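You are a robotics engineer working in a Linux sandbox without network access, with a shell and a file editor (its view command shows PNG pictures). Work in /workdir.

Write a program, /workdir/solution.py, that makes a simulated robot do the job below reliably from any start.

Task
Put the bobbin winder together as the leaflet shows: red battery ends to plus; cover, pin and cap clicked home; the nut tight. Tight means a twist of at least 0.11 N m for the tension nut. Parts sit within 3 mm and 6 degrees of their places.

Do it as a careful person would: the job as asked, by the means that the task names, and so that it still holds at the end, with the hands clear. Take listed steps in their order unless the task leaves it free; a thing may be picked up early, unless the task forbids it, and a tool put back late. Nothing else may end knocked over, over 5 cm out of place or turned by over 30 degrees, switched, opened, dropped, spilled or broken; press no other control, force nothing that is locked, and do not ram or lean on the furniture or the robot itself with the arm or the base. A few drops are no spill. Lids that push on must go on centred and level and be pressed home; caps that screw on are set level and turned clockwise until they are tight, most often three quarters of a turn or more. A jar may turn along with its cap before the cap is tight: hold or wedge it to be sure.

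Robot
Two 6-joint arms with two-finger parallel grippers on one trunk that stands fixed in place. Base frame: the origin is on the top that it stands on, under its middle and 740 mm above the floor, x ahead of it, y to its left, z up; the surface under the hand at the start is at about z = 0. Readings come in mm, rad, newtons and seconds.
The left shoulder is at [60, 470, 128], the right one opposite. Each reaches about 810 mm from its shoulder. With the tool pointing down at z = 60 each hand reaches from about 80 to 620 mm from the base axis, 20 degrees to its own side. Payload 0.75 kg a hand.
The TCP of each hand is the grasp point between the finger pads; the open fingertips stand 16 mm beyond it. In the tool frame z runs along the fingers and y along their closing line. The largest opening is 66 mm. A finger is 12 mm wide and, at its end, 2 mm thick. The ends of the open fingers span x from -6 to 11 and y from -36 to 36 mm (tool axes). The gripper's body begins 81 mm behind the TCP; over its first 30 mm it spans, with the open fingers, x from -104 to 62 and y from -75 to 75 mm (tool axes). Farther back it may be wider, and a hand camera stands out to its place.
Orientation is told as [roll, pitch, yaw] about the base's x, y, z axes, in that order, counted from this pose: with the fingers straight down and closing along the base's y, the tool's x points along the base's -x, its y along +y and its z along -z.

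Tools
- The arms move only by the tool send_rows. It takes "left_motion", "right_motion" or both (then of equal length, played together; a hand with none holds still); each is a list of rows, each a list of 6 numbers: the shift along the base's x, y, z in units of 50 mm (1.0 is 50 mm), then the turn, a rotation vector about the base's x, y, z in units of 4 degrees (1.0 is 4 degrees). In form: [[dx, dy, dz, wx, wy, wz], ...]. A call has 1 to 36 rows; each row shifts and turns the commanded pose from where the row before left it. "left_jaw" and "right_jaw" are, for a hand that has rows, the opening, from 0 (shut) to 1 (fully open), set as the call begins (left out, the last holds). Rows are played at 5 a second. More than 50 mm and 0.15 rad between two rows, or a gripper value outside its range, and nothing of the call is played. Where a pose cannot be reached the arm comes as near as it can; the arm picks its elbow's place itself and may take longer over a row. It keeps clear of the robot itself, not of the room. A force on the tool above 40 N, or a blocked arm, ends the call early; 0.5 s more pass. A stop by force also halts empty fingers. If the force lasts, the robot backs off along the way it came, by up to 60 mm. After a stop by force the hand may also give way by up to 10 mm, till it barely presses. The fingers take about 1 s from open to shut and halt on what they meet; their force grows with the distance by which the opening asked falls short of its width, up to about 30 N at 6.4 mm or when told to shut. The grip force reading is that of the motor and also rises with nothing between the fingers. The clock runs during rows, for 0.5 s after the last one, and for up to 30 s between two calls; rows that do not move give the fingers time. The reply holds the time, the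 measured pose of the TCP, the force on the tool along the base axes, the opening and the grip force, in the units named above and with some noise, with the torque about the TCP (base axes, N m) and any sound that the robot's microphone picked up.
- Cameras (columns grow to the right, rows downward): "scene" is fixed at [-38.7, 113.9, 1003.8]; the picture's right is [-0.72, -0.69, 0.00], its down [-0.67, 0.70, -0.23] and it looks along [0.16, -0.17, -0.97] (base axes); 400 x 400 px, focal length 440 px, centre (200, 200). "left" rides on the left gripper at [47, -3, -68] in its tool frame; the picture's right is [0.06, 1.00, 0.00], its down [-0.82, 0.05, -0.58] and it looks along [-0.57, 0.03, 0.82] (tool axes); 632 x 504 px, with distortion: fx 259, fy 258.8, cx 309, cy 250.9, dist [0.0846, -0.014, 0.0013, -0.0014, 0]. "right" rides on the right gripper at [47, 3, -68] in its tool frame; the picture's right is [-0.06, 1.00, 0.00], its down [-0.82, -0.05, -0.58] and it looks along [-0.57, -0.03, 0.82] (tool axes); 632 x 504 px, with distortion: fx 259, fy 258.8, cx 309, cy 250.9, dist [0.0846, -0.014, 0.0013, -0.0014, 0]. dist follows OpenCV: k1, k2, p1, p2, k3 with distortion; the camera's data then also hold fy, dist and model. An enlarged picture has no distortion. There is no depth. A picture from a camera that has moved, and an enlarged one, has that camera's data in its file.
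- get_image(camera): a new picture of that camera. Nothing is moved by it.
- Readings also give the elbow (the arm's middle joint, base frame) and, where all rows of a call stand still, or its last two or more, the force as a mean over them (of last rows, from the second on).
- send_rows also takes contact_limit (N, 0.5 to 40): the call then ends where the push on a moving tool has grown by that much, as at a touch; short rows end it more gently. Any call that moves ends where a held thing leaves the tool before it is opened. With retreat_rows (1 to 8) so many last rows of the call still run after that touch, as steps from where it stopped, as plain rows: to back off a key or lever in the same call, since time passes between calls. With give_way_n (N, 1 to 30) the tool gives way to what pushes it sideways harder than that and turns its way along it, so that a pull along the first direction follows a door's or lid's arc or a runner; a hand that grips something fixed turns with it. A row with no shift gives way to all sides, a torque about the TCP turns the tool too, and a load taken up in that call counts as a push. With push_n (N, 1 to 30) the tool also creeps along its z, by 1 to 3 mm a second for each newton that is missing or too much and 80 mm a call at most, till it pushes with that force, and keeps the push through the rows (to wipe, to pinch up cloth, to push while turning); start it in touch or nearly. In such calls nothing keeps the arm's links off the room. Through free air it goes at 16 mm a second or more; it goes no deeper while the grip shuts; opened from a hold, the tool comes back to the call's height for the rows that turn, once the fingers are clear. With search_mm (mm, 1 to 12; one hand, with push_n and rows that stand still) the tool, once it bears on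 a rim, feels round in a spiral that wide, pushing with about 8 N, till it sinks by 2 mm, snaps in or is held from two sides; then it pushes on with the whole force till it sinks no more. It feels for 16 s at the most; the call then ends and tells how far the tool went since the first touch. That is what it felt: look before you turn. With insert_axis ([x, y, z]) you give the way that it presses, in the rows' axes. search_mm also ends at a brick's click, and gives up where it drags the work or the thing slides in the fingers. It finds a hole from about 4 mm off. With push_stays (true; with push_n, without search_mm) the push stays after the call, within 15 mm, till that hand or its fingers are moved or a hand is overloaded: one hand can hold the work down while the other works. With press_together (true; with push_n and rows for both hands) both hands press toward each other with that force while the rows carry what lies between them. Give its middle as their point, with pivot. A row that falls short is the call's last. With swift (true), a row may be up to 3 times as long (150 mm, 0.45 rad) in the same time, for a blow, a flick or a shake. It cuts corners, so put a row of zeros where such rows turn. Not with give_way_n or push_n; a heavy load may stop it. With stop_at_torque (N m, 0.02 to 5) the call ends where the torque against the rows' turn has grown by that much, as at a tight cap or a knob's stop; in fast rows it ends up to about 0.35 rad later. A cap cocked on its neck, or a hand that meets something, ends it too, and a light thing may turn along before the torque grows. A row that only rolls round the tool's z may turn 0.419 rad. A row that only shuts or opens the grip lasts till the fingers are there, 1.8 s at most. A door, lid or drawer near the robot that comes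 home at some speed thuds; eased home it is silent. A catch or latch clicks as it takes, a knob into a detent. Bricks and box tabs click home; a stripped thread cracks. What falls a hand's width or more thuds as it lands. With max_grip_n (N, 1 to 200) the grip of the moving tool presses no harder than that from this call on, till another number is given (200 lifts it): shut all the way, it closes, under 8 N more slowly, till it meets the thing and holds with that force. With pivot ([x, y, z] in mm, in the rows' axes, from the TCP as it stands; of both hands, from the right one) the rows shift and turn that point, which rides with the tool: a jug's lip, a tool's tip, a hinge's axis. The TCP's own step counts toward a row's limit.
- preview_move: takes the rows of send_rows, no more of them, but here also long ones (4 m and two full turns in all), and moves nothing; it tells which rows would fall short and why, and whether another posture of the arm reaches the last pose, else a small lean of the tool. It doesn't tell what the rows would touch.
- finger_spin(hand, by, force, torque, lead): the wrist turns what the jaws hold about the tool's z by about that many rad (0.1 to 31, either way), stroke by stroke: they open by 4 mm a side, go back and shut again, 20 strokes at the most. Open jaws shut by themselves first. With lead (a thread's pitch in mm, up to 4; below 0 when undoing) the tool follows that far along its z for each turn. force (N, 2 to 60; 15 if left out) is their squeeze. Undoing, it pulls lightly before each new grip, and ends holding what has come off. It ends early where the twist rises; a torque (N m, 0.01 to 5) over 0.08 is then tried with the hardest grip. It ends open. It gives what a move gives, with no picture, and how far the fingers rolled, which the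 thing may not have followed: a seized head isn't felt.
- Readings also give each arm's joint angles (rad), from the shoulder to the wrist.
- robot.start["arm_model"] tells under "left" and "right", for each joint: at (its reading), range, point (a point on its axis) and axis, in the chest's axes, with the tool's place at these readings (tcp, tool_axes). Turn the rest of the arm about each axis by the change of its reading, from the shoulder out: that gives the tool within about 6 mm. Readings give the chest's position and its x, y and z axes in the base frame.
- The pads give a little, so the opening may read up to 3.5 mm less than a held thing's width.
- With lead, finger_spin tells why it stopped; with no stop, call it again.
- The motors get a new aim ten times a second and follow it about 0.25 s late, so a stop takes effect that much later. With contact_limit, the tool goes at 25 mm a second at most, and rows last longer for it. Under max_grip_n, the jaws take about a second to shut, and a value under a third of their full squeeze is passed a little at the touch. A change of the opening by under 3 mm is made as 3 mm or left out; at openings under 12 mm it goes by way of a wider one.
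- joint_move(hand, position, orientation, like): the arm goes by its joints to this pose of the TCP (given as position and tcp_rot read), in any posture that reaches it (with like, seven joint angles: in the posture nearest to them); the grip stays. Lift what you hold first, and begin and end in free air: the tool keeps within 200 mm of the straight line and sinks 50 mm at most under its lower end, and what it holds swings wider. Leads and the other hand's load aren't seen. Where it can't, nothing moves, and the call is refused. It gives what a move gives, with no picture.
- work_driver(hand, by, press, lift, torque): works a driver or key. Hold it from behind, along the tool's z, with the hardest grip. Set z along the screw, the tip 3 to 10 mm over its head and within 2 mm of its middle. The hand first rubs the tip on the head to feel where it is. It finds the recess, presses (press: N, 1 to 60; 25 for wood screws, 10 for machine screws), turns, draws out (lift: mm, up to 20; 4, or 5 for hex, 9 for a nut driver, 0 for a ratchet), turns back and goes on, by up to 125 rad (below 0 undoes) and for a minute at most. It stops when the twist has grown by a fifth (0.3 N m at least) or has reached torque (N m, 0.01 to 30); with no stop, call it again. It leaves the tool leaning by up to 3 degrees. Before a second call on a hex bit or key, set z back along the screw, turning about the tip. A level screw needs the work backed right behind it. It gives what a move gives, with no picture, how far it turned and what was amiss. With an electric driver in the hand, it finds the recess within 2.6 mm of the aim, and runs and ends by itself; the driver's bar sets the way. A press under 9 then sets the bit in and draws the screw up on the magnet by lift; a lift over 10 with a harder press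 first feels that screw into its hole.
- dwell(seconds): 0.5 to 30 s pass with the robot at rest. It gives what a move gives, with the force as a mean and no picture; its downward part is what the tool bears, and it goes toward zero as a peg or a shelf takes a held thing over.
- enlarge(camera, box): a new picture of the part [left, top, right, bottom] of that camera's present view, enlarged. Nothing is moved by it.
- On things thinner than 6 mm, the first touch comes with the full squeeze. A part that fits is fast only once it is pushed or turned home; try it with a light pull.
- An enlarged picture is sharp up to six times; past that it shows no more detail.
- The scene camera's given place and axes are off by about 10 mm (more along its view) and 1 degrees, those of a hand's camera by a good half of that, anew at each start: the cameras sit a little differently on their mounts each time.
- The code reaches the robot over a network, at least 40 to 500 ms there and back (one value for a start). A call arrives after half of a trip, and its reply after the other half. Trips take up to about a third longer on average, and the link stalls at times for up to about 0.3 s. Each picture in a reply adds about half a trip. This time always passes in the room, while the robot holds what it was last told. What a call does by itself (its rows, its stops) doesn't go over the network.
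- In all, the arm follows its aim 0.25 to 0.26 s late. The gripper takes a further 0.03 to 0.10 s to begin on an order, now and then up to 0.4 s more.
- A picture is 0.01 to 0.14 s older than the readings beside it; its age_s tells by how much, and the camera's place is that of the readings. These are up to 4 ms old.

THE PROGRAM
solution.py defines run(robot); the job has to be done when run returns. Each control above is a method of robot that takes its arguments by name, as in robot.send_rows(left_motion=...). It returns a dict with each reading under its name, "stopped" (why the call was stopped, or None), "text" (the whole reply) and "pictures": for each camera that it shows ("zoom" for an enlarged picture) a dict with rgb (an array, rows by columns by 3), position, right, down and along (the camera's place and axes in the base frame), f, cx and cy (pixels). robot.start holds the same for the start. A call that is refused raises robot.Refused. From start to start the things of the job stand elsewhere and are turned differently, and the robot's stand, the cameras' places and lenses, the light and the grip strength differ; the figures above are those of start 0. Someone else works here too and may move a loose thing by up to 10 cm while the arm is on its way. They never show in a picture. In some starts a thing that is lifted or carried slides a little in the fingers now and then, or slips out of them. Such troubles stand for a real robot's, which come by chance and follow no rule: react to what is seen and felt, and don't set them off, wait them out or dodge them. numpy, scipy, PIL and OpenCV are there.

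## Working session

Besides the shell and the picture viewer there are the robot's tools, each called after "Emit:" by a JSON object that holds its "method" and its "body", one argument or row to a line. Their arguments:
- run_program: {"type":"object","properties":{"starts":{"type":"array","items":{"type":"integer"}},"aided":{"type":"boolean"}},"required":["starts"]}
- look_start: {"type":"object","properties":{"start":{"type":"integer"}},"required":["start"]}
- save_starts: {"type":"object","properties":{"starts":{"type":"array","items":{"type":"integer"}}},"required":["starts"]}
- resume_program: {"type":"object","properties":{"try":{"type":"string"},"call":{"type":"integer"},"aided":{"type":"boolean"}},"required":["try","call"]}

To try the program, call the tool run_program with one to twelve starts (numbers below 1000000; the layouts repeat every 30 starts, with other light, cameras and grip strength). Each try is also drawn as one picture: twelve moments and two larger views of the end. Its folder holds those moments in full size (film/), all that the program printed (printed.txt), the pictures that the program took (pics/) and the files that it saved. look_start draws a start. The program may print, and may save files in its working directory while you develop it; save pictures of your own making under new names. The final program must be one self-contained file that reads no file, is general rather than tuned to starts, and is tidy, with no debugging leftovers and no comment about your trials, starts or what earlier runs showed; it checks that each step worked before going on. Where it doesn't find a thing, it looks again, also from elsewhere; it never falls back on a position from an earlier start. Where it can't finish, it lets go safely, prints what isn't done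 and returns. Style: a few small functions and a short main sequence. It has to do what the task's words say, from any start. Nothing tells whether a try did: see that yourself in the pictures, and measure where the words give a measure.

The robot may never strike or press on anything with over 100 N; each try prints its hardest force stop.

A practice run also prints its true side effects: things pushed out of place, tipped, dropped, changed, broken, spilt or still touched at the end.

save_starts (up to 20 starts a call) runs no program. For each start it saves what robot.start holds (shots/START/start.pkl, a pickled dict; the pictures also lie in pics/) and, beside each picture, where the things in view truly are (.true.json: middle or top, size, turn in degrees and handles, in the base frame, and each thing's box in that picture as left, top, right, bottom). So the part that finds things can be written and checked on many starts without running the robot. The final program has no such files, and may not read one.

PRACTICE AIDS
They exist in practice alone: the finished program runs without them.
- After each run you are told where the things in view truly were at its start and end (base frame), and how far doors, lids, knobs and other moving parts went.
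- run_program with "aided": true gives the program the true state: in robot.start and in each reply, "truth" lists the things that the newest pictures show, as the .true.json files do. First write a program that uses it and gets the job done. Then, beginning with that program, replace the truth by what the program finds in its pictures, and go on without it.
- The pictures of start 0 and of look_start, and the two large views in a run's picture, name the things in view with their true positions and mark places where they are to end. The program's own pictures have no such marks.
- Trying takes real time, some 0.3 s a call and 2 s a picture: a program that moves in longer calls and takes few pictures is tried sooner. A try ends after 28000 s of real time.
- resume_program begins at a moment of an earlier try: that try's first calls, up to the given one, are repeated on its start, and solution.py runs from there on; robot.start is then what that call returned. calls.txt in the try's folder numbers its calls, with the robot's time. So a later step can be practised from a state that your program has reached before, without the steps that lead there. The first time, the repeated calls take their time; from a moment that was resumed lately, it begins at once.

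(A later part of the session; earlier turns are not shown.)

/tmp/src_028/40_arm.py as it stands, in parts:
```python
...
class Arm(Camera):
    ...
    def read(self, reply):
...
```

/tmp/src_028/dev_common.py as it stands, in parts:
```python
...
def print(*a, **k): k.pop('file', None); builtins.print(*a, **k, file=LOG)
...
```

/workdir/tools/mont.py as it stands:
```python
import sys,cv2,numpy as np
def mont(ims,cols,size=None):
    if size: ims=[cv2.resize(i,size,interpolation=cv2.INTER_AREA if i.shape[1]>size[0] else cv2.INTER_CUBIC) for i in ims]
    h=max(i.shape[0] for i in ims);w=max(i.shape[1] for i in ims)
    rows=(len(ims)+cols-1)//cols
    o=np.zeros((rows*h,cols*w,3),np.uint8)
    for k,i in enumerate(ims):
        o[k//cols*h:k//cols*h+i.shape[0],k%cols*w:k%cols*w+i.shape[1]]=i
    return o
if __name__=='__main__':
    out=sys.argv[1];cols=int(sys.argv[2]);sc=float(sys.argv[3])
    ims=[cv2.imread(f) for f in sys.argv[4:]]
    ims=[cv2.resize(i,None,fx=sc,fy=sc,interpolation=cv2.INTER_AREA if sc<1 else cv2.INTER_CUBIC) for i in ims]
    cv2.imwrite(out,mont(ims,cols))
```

```bash
cd /workdir && sed -n '19,52p;86,100p' runs/028_start31/log.txt | cut -c1-260; cd runs/028_start31;  python ../../tools/mont.py /tmp/m.png 3 0.7 f033.jpg f034.jpg f046.jpg
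```

```text
survey  t=106 cpu=25 call=53
  [016] measure s first battery q=0.97 at (219.6,-149.7,8) tilt 0.0 d=(-0.3,0.1,0,0,0,0)
  [017] measure s second battery q=0.93 at (164.3,-149.9,8) tilt 0.0 d=(-0.3,-0.1,0,0,0,0.1)
  [018] measure s cover q=0.11 at (172.9,-312.3,8) tilt 0.0 d=(22.2,-17.2,0,0,0,-0.1)
  [019] measure s pin q=0.83 at (344.5,-339.7,8) tilt 0.0 d=(0.3,-0.8,0,0,0,0)
  [020] measure s rest q=0.89 at (345.3,-204.5,15) tilt 0.0 d=(0.1,0.6,0,0,0,0)
  [021] measure s cap q=0.06 at (339.6,-140.6,15.1) tilt 1.4 d=(1.1,-4.8,0.1,-0.9,-1.1,0)
  [022] measure s first disc q=0.78 at (279.5,-139.7,16) tilt 0.0 d=(0,0.1,0,0,0,0)
  [023] measure s second disc q=0.77 at (279.7,-189.8,16) tilt 0.0 d=(0.1,0.1,0,0,0,0)
  [024] measure s spring q=0.28 at (275.1,-237.3,8) tilt 0.0 d=(-2.4,-4.8,0,0,0,0)
  [025] measure s nut q=0.76 at (281,-289.7,8) tilt 3.2 d=(0,0.9,0,3,0.9,0)
  [026] measure s bobbin q=0.93 at (280.5,-340.2,14) tilt 0.0 d=(0.5,0.2,0,0,0,0)
  [027] measure s spring q=0.74 at (260.5,-234,8) tilt 0.0 d=(0.6,-0.2,0,0,0,0)
  [028] measure s spool q=0.87 at (17.3,-219.5,0) tilt 0.0 d=(0.1,0.1,0,0,0,0)
  [029] measure s cover q=0.47 at (190.6,-257.5,8) tilt 0.0 d=(0.2,-0.4,0,0,0,-0.1)
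  [030] measure s cover q=0.46 at (190.7,-257.5,8) tilt 0.0 d=(0,-0.4,0,0,0,-0.1)
  [031] measure s cap q=0.94 at (152.9,-51.3,11.9) tilt 2.3 d=(0.5,-0.8,3.8,1.2,-3.3,0)
  [032] measure s cover q=0.47 at (190.7,-257.4,8) tilt 0.0 d=(-9.5,-0.3,0,0,0,0)
search_small scene [('first battery', [220.0, -150.0, 8.0]), ('second battery', [164.0, -150.0, 8.0]), ('cover', None), ('pin', [344.0, -340.0, 8.0]), ('rest', [345.0, -205.0, 15.0]), ('spool', [17.0, -220.0, 0.0]), ('cap', [153.0, -51.0, 12.0]), ('first disc'
search_small right [('cover', None)] t=170 cpu=83 call=107
search_small right [('cover', None)] t=197 cpu=93 call=117
search_small right [('cover', None)] t=219 cpu=101 call=127
search_small right [('cover', None)] t=234 cpu=113 call=139
  [033] measure l cover q=0.00 at (187.1,-313.1,8) tilt 0.0 d=(23,-3.1,0,0,0,0)
search_small left [('cover', None)] t=259 cpu=136 call=163
search_small left [('cover', None)] t=294 cpu=149 call=175
  [034] measure l cover q=0.23 at (207.8,-274.1,8) tilt 0.0 d=(-16,17.8,0,0,0,0.1)
  [035] measure l cover q=0.85 at (188.8,-260.4,8) tilt 0.0 d=(0.2,0.4,0,0,0,0)
search_small left [('cover', [189.0, -260.0, 8.0])] t=315 cpu=161 call=189
-- advance first battery call 191 t=340
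take fit left first battery 6.6 lean 20 t=340 cpu=162
  [036] measure l first battery q=0.71 at (218.4,-150.6,8.2) tilt 0.0 d=(0.9,-1.2,0.2,0,0,-0.4)
    lower l (-0.0,1.6,10.6|2) (0.2,-0.1,1.1|2) (0.2,-0.5,0.8|10)
    width 13.2 14 21.1
install second battery  t=482 cpu=170 call=279
-- advance cover call 279 t=482
take relay right cover 1.6 lean 0 t=482 cpu=173
  [046] measure r cover q=0.36 at (200.5,-288.7,8) tilt 0.0 d=(-23.1,-20,0,0,0,-1)
    lower r (0.0,0.5,18.2|3) (-0.0,1.0,3.1|3) (-0.0,0.7,1.3|3)
    width 27.9 28.6 23.0
-- advance cover call 290 t=506
    width 27.9 28.6 22.8
    loose 0.89 [-9.09 -0.28  0.69]
  [047] measure_held r cover q=0.89 at (246.6,-40.1,40) tilt 1.2 d=(-9.1,-0.3,3.7,-0.1,1.3,-0.9)
    lower r (-0.9,-0.1,12.0|3) (-0.2,0.7,5.1|1) (-0.2,0.4,2.3|4) (-0.2,0.4,1.5|5)
set_down right  t=524 cpu=175 call=300
-- advance cover call 300 t=524
take fit left cover 2.7 lean 0 t=524 cpu=175
  [048] measure l cover q=0.96 at (250.8,-37.3,0.1) tilt 0.0 d=(-3.5,0,0.1,0,0,0)
```

View /tmp/m.png

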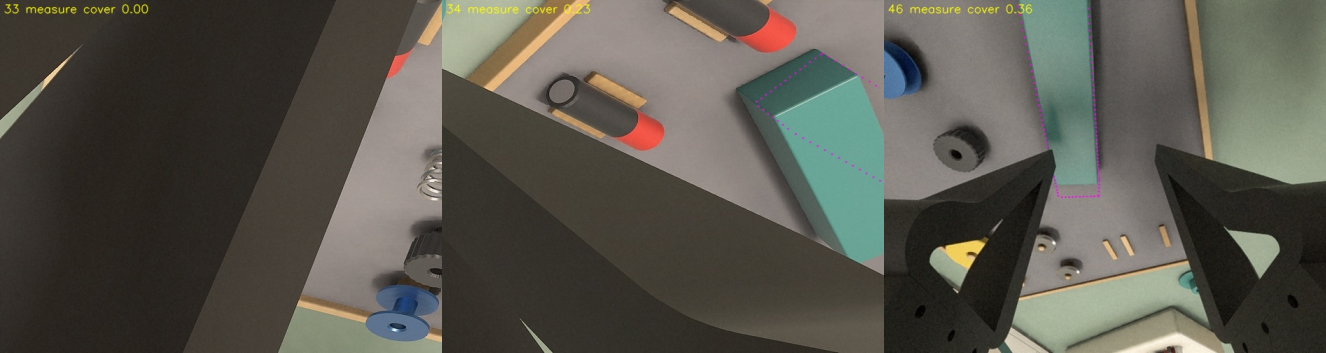

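```bash
cd /workdir && python - <<'E'
import re,glob,numpy as np
for f in sorted(glob.glob('runs/02[5-8]_start*/log.txt')):
    L=open(f).read().split('\n')
    for i,l in enumerate(L):
        if i and L[i-1].startswith('take') and 'measure' in l:
            d=[float(x) for x in l.split('d=(')[1][:-1].split(',')]; q=float(l.split('q=')[1][:4])
            if np.hypot(*d[:2])>6 or q<.45: print(f.split('/')[1],L[i-1].split(' t=')[0],l[2:])
E
cd runs;  python ../tools/mont.py /tmp/m.png 3 1 028_start31/f029.jpg 028_start30/f027.jpg 028_start30/f028.jpg 028_start38/f087.jpg 028_start38/f090.jpg 028_start30/f064.jpg; grep "measure s spring" 028_start38/log.txt | head -3
```

```text
026_start10 take left spring 2.5 lean 0 [041] measure l spring q=0.06 at (239.8,11.9,0) tilt 0.0 d=(-10.5,5,0,0,0,0)
026_start5 take left spring 2.3 lean 0 [041] measure l spring q=0.44 at (250.6,35.2,-0.2) tilt 0.0 d=(-2.1,2.9,-0.2,0,0,0)
026_start6 take left spool 3.3 lean 10 [044] measure l spool q=0.61 at (377.2,-11.6,0.8) tilt 0.1 d=(-4.4,4.5,-1.4,0,0,0)
027_start17 take relay right spool 4.0 lean 10 [032] measure r spool q=0.69 at (559.5,-226.3,0.6) tilt 0.1 d=(-1.2,6.2,0.6,0.1,0,0)
027_start17 take relay right pin 4.0 lean 10 [034] measure r pin q=0.77 at (370.5,-235.3,8) tilt 0.0 d=(2.8,6.1,0,0,0,0)
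027_start17 take relay right cap 2.2 lean 1 [049] measure r cap q=0.94 at (418,-322.3,1.1) tilt 1.0 d=(-2.9,6.3,-6.5,0.3,0.3,0)
027_start2 take relay right spool 1.5 lean 0 [037] measure r spool q=0.41 at (546.1,-294.6,0) tilt 0.0 d=(-4.9,4,0.1,0,0,0)
027_start21 take fit left first battery 6.2 lean 20 [031] measure l first battery q=0.44 at (163.6,-54.8,8.1) tilt 0.0 d=(0.3,-1,0.1,0,0,-0.7)
028_start30 take relay right pin 1.3 lean 0 [059] measure r pin q=0.68 at (278.4,-240.8,8) tilt 0.0 d=(5.7,3.4,0,0,0,0)
028_start30 take fit left pin 0.9 lean 0 [062] measure l pin q=0.33 at (231.3,46.6,0) tilt 0.0 d=(15.6,2.5,0,0,0,0)
028_start31 take relay right cover 1.6 lean 0 [046] measure r cover q=0.36 at (200.5,-288.7,8) tilt 0.0 d=(-23.1,-20,0,0,0,-1)
028_start32 take fit left second battery 4.2 lean 5 [042] measure l second battery q=0.97 at (312.4,31.9,0.1) tilt 0.0 d=(2.2,-5.8,0,0,0,0.7)
028_start35 take fit left rest 7.9 lean 30 [054] measure l rest q=0.39 at (394.5,-126.9,15) tilt 0.0 d=(1.7,0.4,0,0,0,0)
028_start36 take fit left spool 3.3 lean 10 [060] measure l spool q=0.77 at (377.1,-9.9,0.6) tilt 0.1 d=(-4.6,6.4,0.5,0,0,0)
028_start38 take fit left cap 3.6 lean 7 [068] measure l cap q=0.94 at (274.8,-14.2,11.2) tilt 5.7 d=(-5.2,6.5,2.9,-0.8,-0.4,0)
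028_start38 take relay right nut 2.8 lean 10 [080] measure r nut q=0.60 at (195.3,-194.1,8) tilt 5.0 d=(9.1,-13.8,2.5,-5.7,-4.8,0)
028_start38 take relay right spring 2.5 lean 0 [082] measure r spring q=0.02 at (206.4,-194.3,8) tilt 0.0 d=(11.6,-2.5,0,0,0,0)
028_start38 take fit left spring 10.1 lean 30 [085] measure l spring q=0.00 at (132.5,-164.4,8) tilt 0.0 d=(5.1,-11,0,0,0,0)
028_start38 take fit left spring 11.0 lean 30 [088] measure l spring q=0.00 at (119.3,-147.6,8) tilt 0.0 d=(-12,12,0,0,0,0)
028_start39 take fit left first battery 2.0 lean 0 [038] measure l first battery q=0.86 at (258.7,44,0.1) tilt 0.0 d=(6.5,-1.1,0,0,0,-0.3)
028_start40 take fit left spring 2.8 lean 0 [082] measure l spring q=0.39 at (280.2,27,0) tilt 0.0 d=(3.6,-0.4,0,0,0,0)
028_start41 take relay right pin 1.3 lean 0 [051] measure r pin q=0.81 at (368.3,-279.4,8) tilt 0.0 d=(3.5,5.6,0,0,0,0)
028_start41 take fit left spool 1.2 lean 0 [064] measure l spool q=0.44 at (314.1,2.2,0.2) tilt 0.1 d=(3.2,0.1,0.1,0,0,0)
  [024] measure s spring q=0.09 at (217.4,-140.3,8) tilt 0.0 d=(-1.9,-5.1,0,0,0,0)
  [029] measure s spring q=0.45 at (300.5,-41.9,8) tilt 0.0 d=(2.4,6.6,0,0,0,0)
  [030] measure s spring q=0.39 at (194.6,-207.8,8) tilt 0.0 d=(-0.5,1.2,0,0,0,0)
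```

View /tmp/m.png

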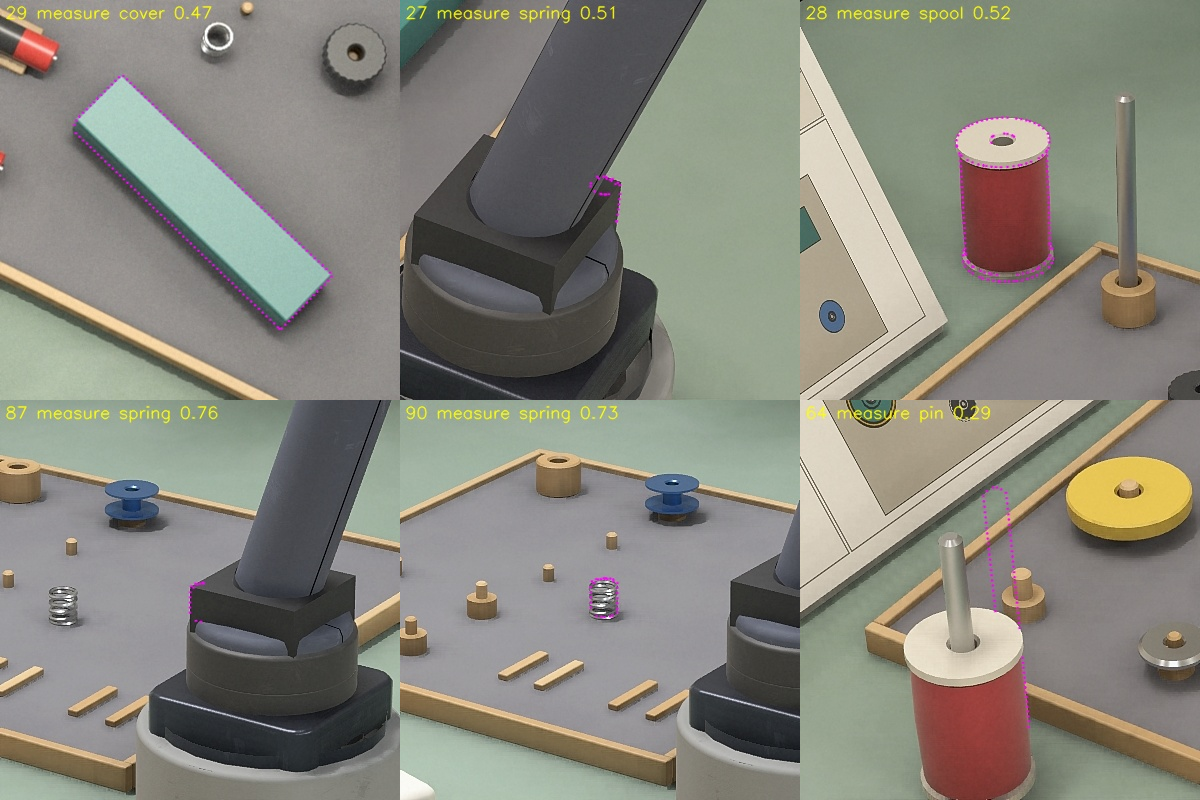

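```bash
cd /workdir && sed -n '28,42p' runs/028_start38/log.txt | cut -c1-120; sed -n '228,236p' runs/028_start38/log.txt | cut -c1-160; cd runs/028_start38; python ../../tools/mont.py /tmp/m.png 4 0.8 f027.jpg f028.jpg f031.jpg f032.jpg
```

```text
  [024] measure s spring q=0.09 at (217.4,-140.3,8) tilt 0.0 d=(-1.9,-5.1,0,0,0,0)
  [025] measure s nut q=0.13 at (221.2,-190.5,8) tilt 2.0 d=(-1.6,-1.1,0,-2,-0.1,0)
  [026] measure s bobbin q=0.90 at (222.9,-243.3,14) tilt 0.0 d=(1.1,1,0,0,0,0)
  [027] measure s cap q=0.84 at (279.9,-20.4,7.5) tilt 6.5 d=(-0.7,0.8,0.4,0.3,0.1,0)
  [028] measure s spool q=0.89 at (428,-251.2,0) tilt 0.0 d=(0.1,-0.1,0,0,0,0)
  [029] measure s spring q=0.45 at (300.5,-41.9,8) tilt 0.0 d=(2.4,6.6,0,0,0,0)
  [030] measure s spring q=0.39 at (194.6,-207.8,8) tilt 0.0 d=(-0.5,1.2,0,0,0,0)
  [031] measure s nut q=0.58 at (186.2,-180.1,8.1) tilt 9.9 d=(3.6,1.5,0.1,5,-0.6,0)
  [032] measure s spring q=0.50 at (194.8,-191.8,8) tilt 0.0 d=(-2.9,-0.8,0,0,0,0)
search_small scene [('first battery', [164.0, -53.0, 8.0]), ('second battery', [109.0, -52.0, 8.0]), ('cover', [133.0, -
-- advance first battery call 90 t=104
take relay right first battery 2.3 lean 0 t=104 cpu=45
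  [033] measure r first battery q=0.53 at (161.9,-49.9,8) tilt 0.0 d=(-2.9,-2,0,0,0,0)
    lower r (0.1,0.2,15.8|3) (-0.2,-0.7,2.9|2) (-0.3,-1.0,2.2|10)
    width 13.0 14 26.3
  [080] measure r nut q=0.60 at (195.3,-194.1,8) tilt 5.0 d=(9.1,-13.8,2.5,-5.7,-4.8,0)
    lower r (0.5,0.5,15.0|2) (-0.1,-0.1,2.8|2) (-0.2,-0.2,0.4|3)
    width 25.7 26.6 28.1
-- advance spring call 558 t=858
    width 25.7 26.6 27.0
    loose 0.75 [-1.29 -0.8   1.44]
  [081] measure_held r nut q=0.75 at (253.1,36.9,40.6) tilt 0.2 d=(-1.3,-0.8,4.4,0.1,0.1,0)
    lower r (-0.4,-0.0,12.3|2) (0.1,0.4,4.1|3) (-0.0,0.1,1.2|2) (-0.0,0.1,1.0|8)
set_down right  t=878 cpu=88 call=568
```

View /tmp/m.png

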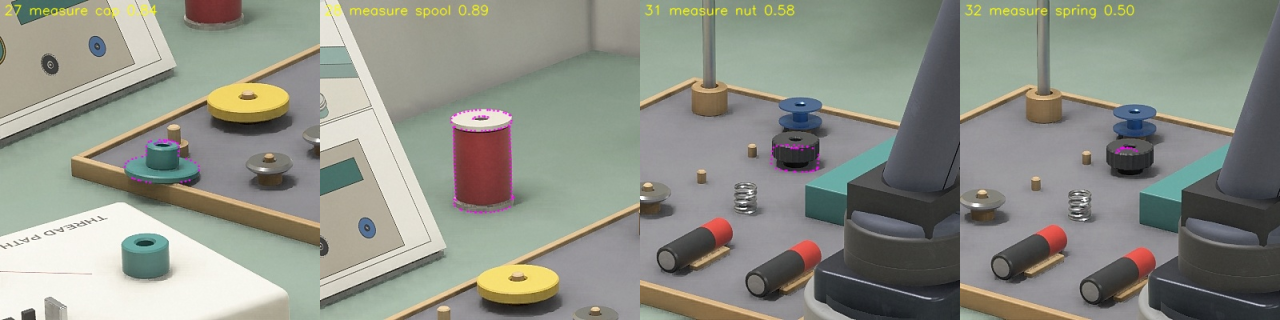

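```bash
cd /workdir; ls; wc -l src/*.py; cat src/10_geometry.py src/20_things.py
```

```text
__pycache__
dev
pics
runs
shots
solution.py
src
start0
tools
view
  140 src/10_geometry.py
   96 src/20_things.py
  203 src/30_vision.py
  205 src/40_arm.py
  117 src/50_bench.py
  272 src/60_look.py
  157 src/70_plan.py
  228 src/80_handle.py
   62 src/90_main.py
  129 src/dev_common.py
    8 src/dev_full.py
   20 src/dev_t1.py
   13 src/dev_t2.py
   14 src/dev_t3.py
   18 src/dev_t4.py
 1682 total
"""Puts the bobbin winder together.

The left arm does the fitting; the right arm passes it the parts that lie out of its reach.
Things are found and measured by fitting the outlines of convex models to the hand cameras'
pictures. Lengths are in mm and angles in rad, and poses are 4 x 4 matrices in the base frame.
"""
import itertools
from collections import namedtuple
from functools import cached_property, lru_cache

import cv2
import numpy as np
from numpy.linalg import inv, norm
from scipy.optimize import least_squares
from scipy.spatial import ConvexHull
from scipy.spatial.transform import Rotation

DEG = np.pi / 180


class Setback(Exception):
    """A step did not work out."""


# ---------------------------------------------------------------- geometry

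def shift(x=0, y=0, z=0):
    pose = np.eye(4)
    pose[:3, 3] = x, y, z
    return pose


def turn(x=0, y=0, z=0):
    pose = np.eye(4)
    pose[:3, :3] = cv2.Rodrigues(np.array([x, y, z], float))[0]
    return pose


def twist(six):
    """The pose made of a shift and a rotation vector."""
    return shift(*six[:3]) @ turn(*six[3:])


def change(start, end):
    """The shift and the rotation vector that lead from one pose to another."""
    spin = Rotation.from_matrix(end[:3, :3] @ start[:3, :3].T).as_rotvec()
    return np.r_[end[:3, 3] - start[:3, 3], spin]


def apply(pose, points):
    return np.asarray(points) @ pose[:3, :3].T + pose[:3, 3]


def yaw_of(pose):
    return np.arctan2(pose[1, 0], pose[0, 0])


def unit(vectors):
    return vectors / (norm(vectors, axis=-1, keepdims=True) + 1e-12)


def distance(points, point):
    ways = points - point
    return np.sqrt(np.einsum("ij,ij->i", ways, ways))


def grid(*axes):
    return np.stack(np.meshgrid(*axes, indexing="ij"), -1).reshape(-1, len(axes))


def span(reach, step):
    return np.arange(-(reach // step), reach // step + 1) * step


def square(reach, step):
    return grid(span(reach, step), span(reach, step), [0.0])


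def levelled(pose, height=0):
    return shift(*pose[:2, 3], height) @ turn(z=yaw_of(pose))


class Piece:
    """A convex piece of one colour; with no colour it only hides things and stands in the way."""

    def __init__(self, colour, corners):
        self.colour, self.corners = colour, np.array(corners, float)
        hull = ConvexHull(self.corners)
        self.planes, self.triangles = hull.equations, hull.simplices
        self.walls = np.unique(hull.equations.round(6), axis=0)
        self.middle = self.corners.mean(0)
        self.radius = norm(self.corners - self.middle, axis=1).max()
        face, k = np.nonzero(hull.neighbors > np.arange(len(hull.simplices))[:, None])
        self.edge_faces = np.c_[face, hull.neighbors[face, k]]
        self.edge_ends = np.c_[hull.simplices[face, (k + 1) % 3], hull.simplices[face, (k + 2) % 3]]

    def moved(self, pose):
        return Piece(self.colour, apply(pose, self.corners))

    def gap(self, points):
        return (points @ self.walls[:, :3].T + self.walls[:, 3]).max(1)

    def hit(self, eye, points):
        """Where the rays from eye (0) to points (1) enter the piece; infinite where they miss."""
        entry, rays = np.full(len(points), np.inf), points - eye
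        near = norm(np.cross(rays, self.middle - eye), axis=1) < self.radius * norm(rays, axis=1)
        if near.any():
            slope = rays[near] @ self.walls[:, :3].T + 1e-12
            cross = -(self.walls[:, :3] @ eye + self.walls[:, 3]) / slope
            first = np.where(slope < 0, cross, 0).max(1)
            entry[near] = np.where(first < np.where(slope > 0, cross, np.inf).min(1), first, np.inf)
        return entry

    @cached_property
    def cloud(self):
        """Points spread over the surface."""
        step, points = np.clip(self.radius / 18, 2, 9), []
        for a, b, c in self.corners[self.triangles]:
            n = int(max(norm(a - b), norm(b - c), norm(c - a)) / step * 1.5) + 2
            u = grid(*[np.linspace(0, 1, n)] * 2)
            points.append(a + u[u.sum(1) < 1.001] @ np.array([b - a, c - a]))
        points = np.vstack(points)
        return points[np.unique(np.round(points / step), axis=0, return_index=True)[1]]


def lathe(colour, profile, x=0, y=0):
    """A round piece with a profile of (radius, height) points."""
    around = np.arange(32) * np.pi / 16
    return Piece(colour, [(x + r * np.cos(a), y + r * np.sin(a), z) for r, z in profile for a in around])


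def drum(colour, radius, bottom, top, x=0, y=0, bevel=0):
    profile = [(radius - bevel, bottom), (radius, bottom + bevel), (radius, top - bevel), (radius - bevel, top)]
    return lathe(colour, sorted(set(profile)), x, y)


def box(colour, middle, size, bevel=0):
    rounding = unit(grid(*[(0, 1)] * 3)[1:])
    return Piece(colour, [np.add(middle, side * (np.divide(size, 2) - bevel + bevel * way))
                          for side in grid(*[(-1, 1)] * 3) for way in rounding])


# ---------------------------------------------------------------- the things and their places

DECK, TRAY_FLOOR = 36, 8
SOCKET, STUD, SPINDLE = (-80, 10), (-5, -34), (75, -34)
DOWN = turn(y=np.pi)


def bore(radius, z, colour="black"):
    return drum(colour, radius, z, z + 0.02)


def body_model():
    model = [box("white", (0, 0, DECK / 2), (240, 140, DECK), 4),
             drum("teal", 11, DECK, 50, *SOCKET), drum("teal", 10, DECK, 46, *STUD), drum("teal", 9, DECK, 46, *SPINDLE),
             lathe("metal", [(3, 46), (3, 82.5), (2, 84)], *STUD), lathe("metal", [(3, 46), (3, 60.5), (2, 62)], *SPINDLE)]
    model += [box("black", (40 + x, 36 + y, DECK + 3.5), (5.8, 2.9, 7)) for x in (-47, -8.8, 8.8, 47) for y in (-9.15, 9.15)]
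    model += [box("metal", (40 + x, 36, DECK + 6), (4, 14, 12)) for x in (-55.8, 0, 55.8)]
    for x in (0, -55.8):
        model += [box("black", (x + 54.6, 16.1, DECK), (8.1, 3.5, 0.1)),
                  box("black", (x + 80.7, 13.8, DECK), (7.8, 2.7, 0.1)), box("black", (x + 80.7, 13.8, DECK), (2.7, 7.8, 0.1))]
    return model


def tray_model():
    model = [box(None, (0, 0, 3.95), (279, 259, 7.9)), drum("wood", 10.5, TRAY_FLOOR, 25, 100, 90)]
    for side in (-1, 1):
        model += [box("wood", (0, side * 128, 10), (280, 4, 4)), box("wood", (0, side * 130, 4), (280, 0.1, 8)),
                  box("wood", (side * 138, 0, 10), (4, 260, 4)), box("wood", (side * 140, 0, 4), (0.1, 260, 8))]
        model += [box("wood", (-90, y + side * 9, 9.5), (30, 4.8, 3)) for y in (-35, -90)]
    model += [drum("wood", 2.5, TRAY_FLOOR, 14, x, 25) for x in (0, 50)]
    model += [drum(None, 8, TRAY_FLOOR, 14, x, y) for x, y in ((-100, 90), (-35, 90), (-100, 25), (-50, 25), (100, 25))]
    return model + [drum(None, 3, 14, 22, x, y) for x, y in ((-100, 90), (-35, 90), (-100, 25), (-50, 25), (100, 25))]


def leaflet_model():
    sheet = [(x, y + back, z) for x in (-210, 210) for y, z in ((-96, 0), (52, 265)) for back in (0, 2)]
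    return [Piece("white", sheet), Piece(None, [(x, y, z) for x in (-190, 190) for y, z in ((-85, 0), (94, 0), (45, 235))])]


class Thing:
    """Something on the table. Its frame has the origin in the middle of its underside.

    A part is gripped across its width at the height bite, the fingertips going depth beyond that.
    """

    def __init__(self, name, model, width=0, bite=0, depth=0, symmetry="round", squeeze=25):
        self.name, self.model, self.symmetry = name, model, symmetry
        self.width, self.bite, self.depth, self.squeeze = width, bite, depth, squeeze
        self.corners = np.vstack([piece.corners for piece in model])
        self.height = self.corners[:, 2].max()
        self.pose = self.seat = None
        self.missed = []

    @cached_property
    def cloud(self):
        return np.vstack([piece.cloud for piece in self.model])

    def width_in(self, hold):
        """The width between the fingers; a battery may also be held by its ends."""
        return np.ptp(self.corners[:, 0]) + 1 if self.symmetry == "roll" and abs(hold[0, 1]) > 0.7 else self.width


def make_things():
    along_x = shift(z=7) @ turn(y=np.pi / 2)
    battery = [drum("black", 7, -25, 8).moved(along_x), drum("red", 7, 8, 24).moved(along_x)]
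    disc = [lathe("metal", [(11.3, 0), (12.65, 2), (11.3, 4)]), bore(11.3, 4, "metal"), bore(4.1, 4.02, "metal")]
    spool = [drum("red", 17.8, 2.3, 53.7), drum("metal", 19, 0, 2.3), drum("metal", 19, 53.7, 56), bore(5.2, 56, "metal")]
    things = [
        Thing("body", body_model(), symmetry=None), Thing("tray", tray_model(), symmetry=None),
        Thing("leaflet", leaflet_model(), symmetry=None),
        Thing("first battery", battery, 14, 7, 3.5, "roll"), Thing("second battery", battery, 14, 7, 3.5, "roll"),
        Thing("cover", [box("teal", (0, 0, 9.5), (123, 28.6, 19), 0.5)], 28.6, 13, 7, "half"),
        Thing("pin", [drum("metal", 3.7, 0, 98, bevel=1.4)], 7.4, 80, 10),
        Thing("rest", [drum("yellow", 23, 0, 7, bevel=0.8), bore(5.3, 7, "metal")], 46, 3.5, 5),
        Thing("spool", spool, 37, 46, 10),
        Thing("cap", [drum("teal", 20, 0, 4, bevel=0.6), drum("teal", 8.7, 4, 16, bevel=0.6), bore(4.1, 16)], 17.4, 11, 5),
        Thing("first disc", disc, 25, 2, 4), Thing("second disc", disc, 25, 2, 4),
        Thing("spring", [drum("metal", 6.2, 0, 14, bevel=0.5), bore(4.8, 14, "metal")], 12.6, 8, 5, squeeze=15),
        Thing("nut", [drum("black", 13.1, 5, 15, bevel=0.5), drum(None, 9.5, 0, 5), bore(3.9, 15, "metal")], 26.6, 10, 5),
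        Thing("bobbin", [drum("blue", 12.7, 0, 1), drum(None, 6, 1, 10), drum("blue", 12.7, 10, 11), bore(3.8, 11)], 25.2, 5.5, 7)]
    return {thing.name: thing for thing in things}


TRAY_PLACES = {"first battery": (-90, -35, 8), "second battery": (-90, -90, 8), "cover": (50, -65, 8),
               "pin": (100, 90, 8), "rest": (-35, 90, 15), "cap": (-100, 90, 15), "first disc": (-100, 25, 16),
               "second disc": (-50, 25, 16), "spring": (0, 25, 8), "nut": (50, 25, 8), "bobbin": (100, 25, 14)}

# In the leaflet's order: the part's place on the body, how far above it the part meets the rim of its seat,
# and how far above it the part may stop before it is fastened or let go.
SEATS = {"first battery": ((12, 36, DECK), 12, 3), "second battery": ((68, 36, DECK), 12, 3),
         "cover": ((40, 36, DECK), 14, 3.5), "pin": ((*SOCKET, DECK), 14, 10), "rest": ((*SOCKET, 50), 84, 3.5),
         "spool": ((*SOCKET, 57), 77, 4), "cap": ((*SOCKET, 113), 21, 4), "first disc": ((*STUD, 46), 38, 3.5),
         "second disc": ((*STUD, 50), 34, 12), "spring": ((*STUD, 54), 30, 4), "nut": ((*STUD, 68), 16, 9),
         "bobbin": ((*SPINDLE, 46), 16, 3.5)}
```

```bash
cd /workdir; cat src/30_vision.py
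```

```text
# ---------------------------------------------------------------- fitting models to pictures

# Weights on log red, green and blue that tell a colour from what lies behind it; metal may be lighter or darker.
TINTS = {"teal": (-1, 0.5, 0.5), "yellow": (0.5, 0.5, -1), "red": (1, -0.5, -0.5), "blue": (-1, 0, 1),
         "wood": (1, 0, -1), "grey": (0.7, -1.4, 0.7), "black": (-0.2, -0.2, -0.2), "white": (0.6, 0, 0), "metal": (0, 0, 0)}


class View:
    """A picture with its lens; eye is the camera's pose, and screens are the (model, pose) that may hide things."""

    def __init__(self, picture):
        self.rgb = cv2.GaussianBlur(np.asarray(picture["rgb"], np.float32), (0, 0), 0.6)
        self.size = np.array(self.rgb.shape[1::-1])
        self.focal = np.array([picture["f"], picture.get("fy", picture["f"])])
        self.centre = np.array([picture["cx"], picture["cy"]]) - 0.5
        self.distortion = picture.get("dist", [0] * 5)
        self.eye, self.screens = np.eye(4), []

    def project(self, points):
        local = (points - self.eye[:3, 3]) @ self.eye[:3, :3]
        x, y = np.moveaxis(np.clip(local[..., :2] / np.maximum(local[..., 2:], 1e-3), -1.6, 1.6), -1, 0)
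        k1, k2, p1, p2, k3 = self.distortion
        r = x * x + y * y
        radial = 1 + r * (k1 + r * (k2 + r * k3))
        bent = [x * radial + 2 * p1 * x * y + p2 * (r + 2 * x * x), y * radial + 2 * p2 * x * y + p1 * (r + 2 * y * y)]
        return np.stack(bent, -1) * self.focal + self.centre

    def inside(self, pixels):
        return ((pixels > 3) & (pixels < self.size - 4)).all(-1)

    def sample(self, pixels):
        return cv2.remap(self.rgb, pixels.astype(np.float32), None, cv2.INTER_LINEAR, borderMode=cv2.BORDER_REPLICATE)

    def scale(self, point):
        """Pixels to the mm at that point."""
        return self.focal[0] / norm(point - self.eye[:3, 3])

    def shows(self, points):
        shown = self.inside(self.project(points))
        for model, pose in self.screens:
            back = inv(pose)
            eye, local = apply(back, self.eye[:3, 3]), apply(back, points)
            for piece in model:
                shown &= piece.hit(eye, local) > 1 - 0.7 / norm(local - eye, axis=1)
        return shown


def silhouette(piece, eye, step):
    """Points along the outline of a piece, step rad apart as seen from eye, with their outward normals."""
    facing = piece.planes[:, :3] @ eye + piece.planes[:, 3] > 0
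    rim = facing[piece.edge_faces[:, 0]] != facing[piece.edge_faces[:, 1]]
    if not rim.any():
        return np.zeros((0, 3)), np.zeros((0, 3))
    a, b = piece.corners[piece.edge_ends[rim].T]
    normals = np.cross(unit(a - eye), unit(b - eye))
    along = np.r_[0, np.cumsum(norm(normals, axis=1))]
    normals = unit(normals) * np.sign(((a - piece.middle) * normals).sum(1))[:, None]
    count = int(np.clip(along[-1] / step, 10, 300))
    at = (np.arange(count) + 0.5) / count * along[-1]
    k = np.searchsorted(along, at) - 1
    return a[k] + (b - a)[k] * ((at - along[k]) / np.diff(along)[k])[:, None], normals[k]


def outline(view, model, pose, step=4):
    """Rows of point, normal (both in the model's frame) and tint along those outlines that the model leaves open."""
    eye, rows = apply(inv(pose), view.eye[:3, 3]), []
    for index, piece in enumerate(model):
        if piece.colour:
            points, normals = silhouette(piece, eye, step / view.focal[0])
            rows.append(np.c_[points, normals, np.tile([*TINTS[piece.colour], index], (len(points), 1))])
    rows = np.vstack(rows)
    beside, colours = rows[:, :3] + 0.3 * rows[:, 3:6], np.array([piece.colour for piece in model])[rows[:, 9].astype(int)]
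    # A white wall seen at a grazing angle mirrors the table, so its foot does not show.
    shown = (colours != "white") | (rows[:, 2] > 6) | (np.abs(rows[:, 5]) > 0.27)
    for index, piece in enumerate(model):
        limit = np.where((colours == piece.colour) & (colours != "metal"), 1e9, 1 - 0.5 / norm(beside - eye, axis=1))
        shown &= (piece.hit(eye, beside) > limit) | (rows[:, 9] == index)
    return rows[shown, :9]


def across(view, rows, pose):
    """The outline's pixels and the outward directions there."""
    points, normals = apply(pose, rows[:, :3]), rows[:, 3:6] @ pose[:3, :3].T
    pixels = view.project(points)
    tangent = view.project(points + 0.05 * unit(np.cross(normals, points - view.eye[:3, 3]))) - pixels
    out = unit(tangent[:, ::-1] * (-1, 1))
    return pixels, out * np.sign(((view.project(points + 0.05 * normals) - pixels) * out).sum(1))[:, None]


def contrast(inner, outer, tints):
    """How well pairs of colours fit the inside and the outside of an outline."""
    step = np.log((inner + 12) / (outer + 12))
    return np.where(tints.any(-1), (step * tints).sum(-1), 0.6 * np.abs(step.mean(-1)))


def find_edges(view, model, pose, reach):
    """For points of the outline: the best edge within reach pixels, its direction and its weight."""
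    rows = outline(view, model, pose)
    rows = rows[view.shows(apply(pose, rows[:, :3] + 0.3 * rows[:, 3:6]))]
    if not len(rows):
        return None
    pixels, out = across(view, rows, pose)
    offsets = span(reach + 2, 0.5)
    colours = view.sample(pixels[:, None] + out[:, None] * offsets[:, None])
    slope, offsets = norm(colours[:, :-4] - colours[:, 4:], axis=2), offsets[3:-3]
    score = np.minimum(contrast(colours[:, 1:-5], colours[:, 5:-1], rows[:, None, 6:]), 0.25)
    score *= (slope[:, 1:-1] >= slope[:, :-2]) & (slope[:, 1:-1] > slope[:, 2:])
    score *= np.exp(-0.5 * (offsets / reach) ** 2)
    k, best = np.arange(len(rows)), score.argmax(1)
    a, b, c = (slope[k, best + i] for i in range(3))
    found = offsets[best] + np.clip(0.25 * (a - c) / np.minimum(a - 2 * b + c, -1e-6), -0.5, 0.5)
    return rows[:, :3], pixels + out * found[:, None], out, np.clip((score[k, best] - 0.02) / 0.08, 0, 1)


def fit(views, model, guess, doubt, reaches=(10, 6, 4, 2, 2)):
    """Pulls the model onto the edges; doubt is how far guess may be off along and about the model's axes.

    Returns the pose, the share of the outline that lies on edges, and the fit's information matrix.
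    """
    move, prior = np.zeros(6), np.diag(np.array(doubt, float) ** -2)
    for reach in reaches:
        found = [(view, *edges) for view in views if (edges := find_edges(view, model, guess @ twist(move), reach))]
        if sum(len(edges[1]) for edges in found) < 8:
            return guess, 0, prior

        def misses(six):
            pose = guess @ twist(six)
            return np.concatenate([((view.project(apply(pose, points)) - pixels) * out).sum(1)
                                   for view, points, pixels, out, _ in found])

        weights = np.concatenate([edges[4] for edges in found])
        for tight in 0.5 * 0.6 ** np.arange(4):
            miss = misses(move)
            slopes = np.stack([(misses(move + d) - miss) / 1e-4 for d in np.eye(6) * 1e-4], 1)
            trust = weights / (1 + (miss / (reach * tight + 0.4)) ** 2) ** 2
            information = slopes.T @ (slopes * trust[:, None]) + prior
            move = move - np.linalg.solve(information, slopes.T @ (trust * miss) + prior @ move)
    near = np.abs(misses(move)) < max(1.2, 0.42 * views[-1].scale(guess[:3, 3]))
    return guess @ twist(move), (weights * near).mean(), information


def sweep(view, model, pose, shifts, gap, count=60):
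    """Scores the model's outline, with colours taken gap mm to either side, at each shift from pose."""
    rows = outline(view, model, pose, max(2, min(12, 2 * view.scale(pose[:3, 3]))))
    rows = rows[np.linspace(0, len(rows) - 1, min(count, len(rows))).astype(int)]
    points, out = apply(pose, rows[:, :3]), across(view, rows, pose)[1] * max(1.2, gap * view.scale(pose[:3, 3]))
    pixels = view.project(points + shifts[:, None])
    score = contrast(view.sample(pixels - out), view.sample(pixels + out), rows[:, 6:])
    return (np.clip(score, -0.2, 0.25) * view.inside(pixels)).mean(1)


def candidates(view, model, poses, shifts, count):
    """The likeliest poses among those given, each moved by any of a grid of shifts."""
    step, found = shifts[1, 1] - shifts[0, 1], []
    for pose in poses:
        scores = sweep(view, model, pose, shifts, 0.7 * step)
        for _ in range(max(2, count // len(poses))):
            best = scores.argmax()
            found.append((scores[best], shift(*shifts[best]) @ pose))
            scores[norm(shifts - shifts[best], axis=1) < max(8, 3 * step)] = -1
    return [pose for _, pose in sorted(found, key=lambda pair: -pair[0])[:count]]


def best_fit(views, model, guesses, doubt, reaches):
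    return max((fit(views, model, guess, doubt, reaches) for guess in guesses), key=lambda result: result[1])


def told_camera(picture):
    pose = shift(*picture["position"])
    pose[:3, :3] = Rotation.from_matrix(np.c_[picture["right"], picture["down"], picture["along"]]).as_matrix()
    return pose


class Camera:
    """The fixed camera, and what the hands' cameras share with it."""

    held = None

    def __init__(self, robot, name):
        self.robot, self.name = robot, name
        self.plain = View(robot.start["pictures"][name])
        self.plain.eye = told_camera(robot.start["pictures"][name])

    def shoot(self, points):
        """A new picture, enlarged around these points if there are any."""
        if points is None:
            return self.robot.get_image(camera=self.name)["pictures"][self.name]
        pixels, size = self.plain.project(points), self.plain.size
        part = max((np.ptp(pixels, axis=0) / size).max(), self.plain.scale(points.mean(0)) / 4.5)
        half = size * np.clip(part, 1 / 6, 1) / 2
        middle = np.clip((pixels.min(0) + pixels.max(0)) / 2, half, size - half)
        corners = np.r_[middle - half, middle + half].round().astype(int).tolist()
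        return self.robot.enlarge(camera=self.name, box=corners)["pictures"]["zoom"]

    def sees(self, points):
        return self.plain.inside(self.plain.project(points)).any()

    def picture(self, points=None):
        view = View(self.shoot(points))
        view.eye = self.plain.eye
        return view
```

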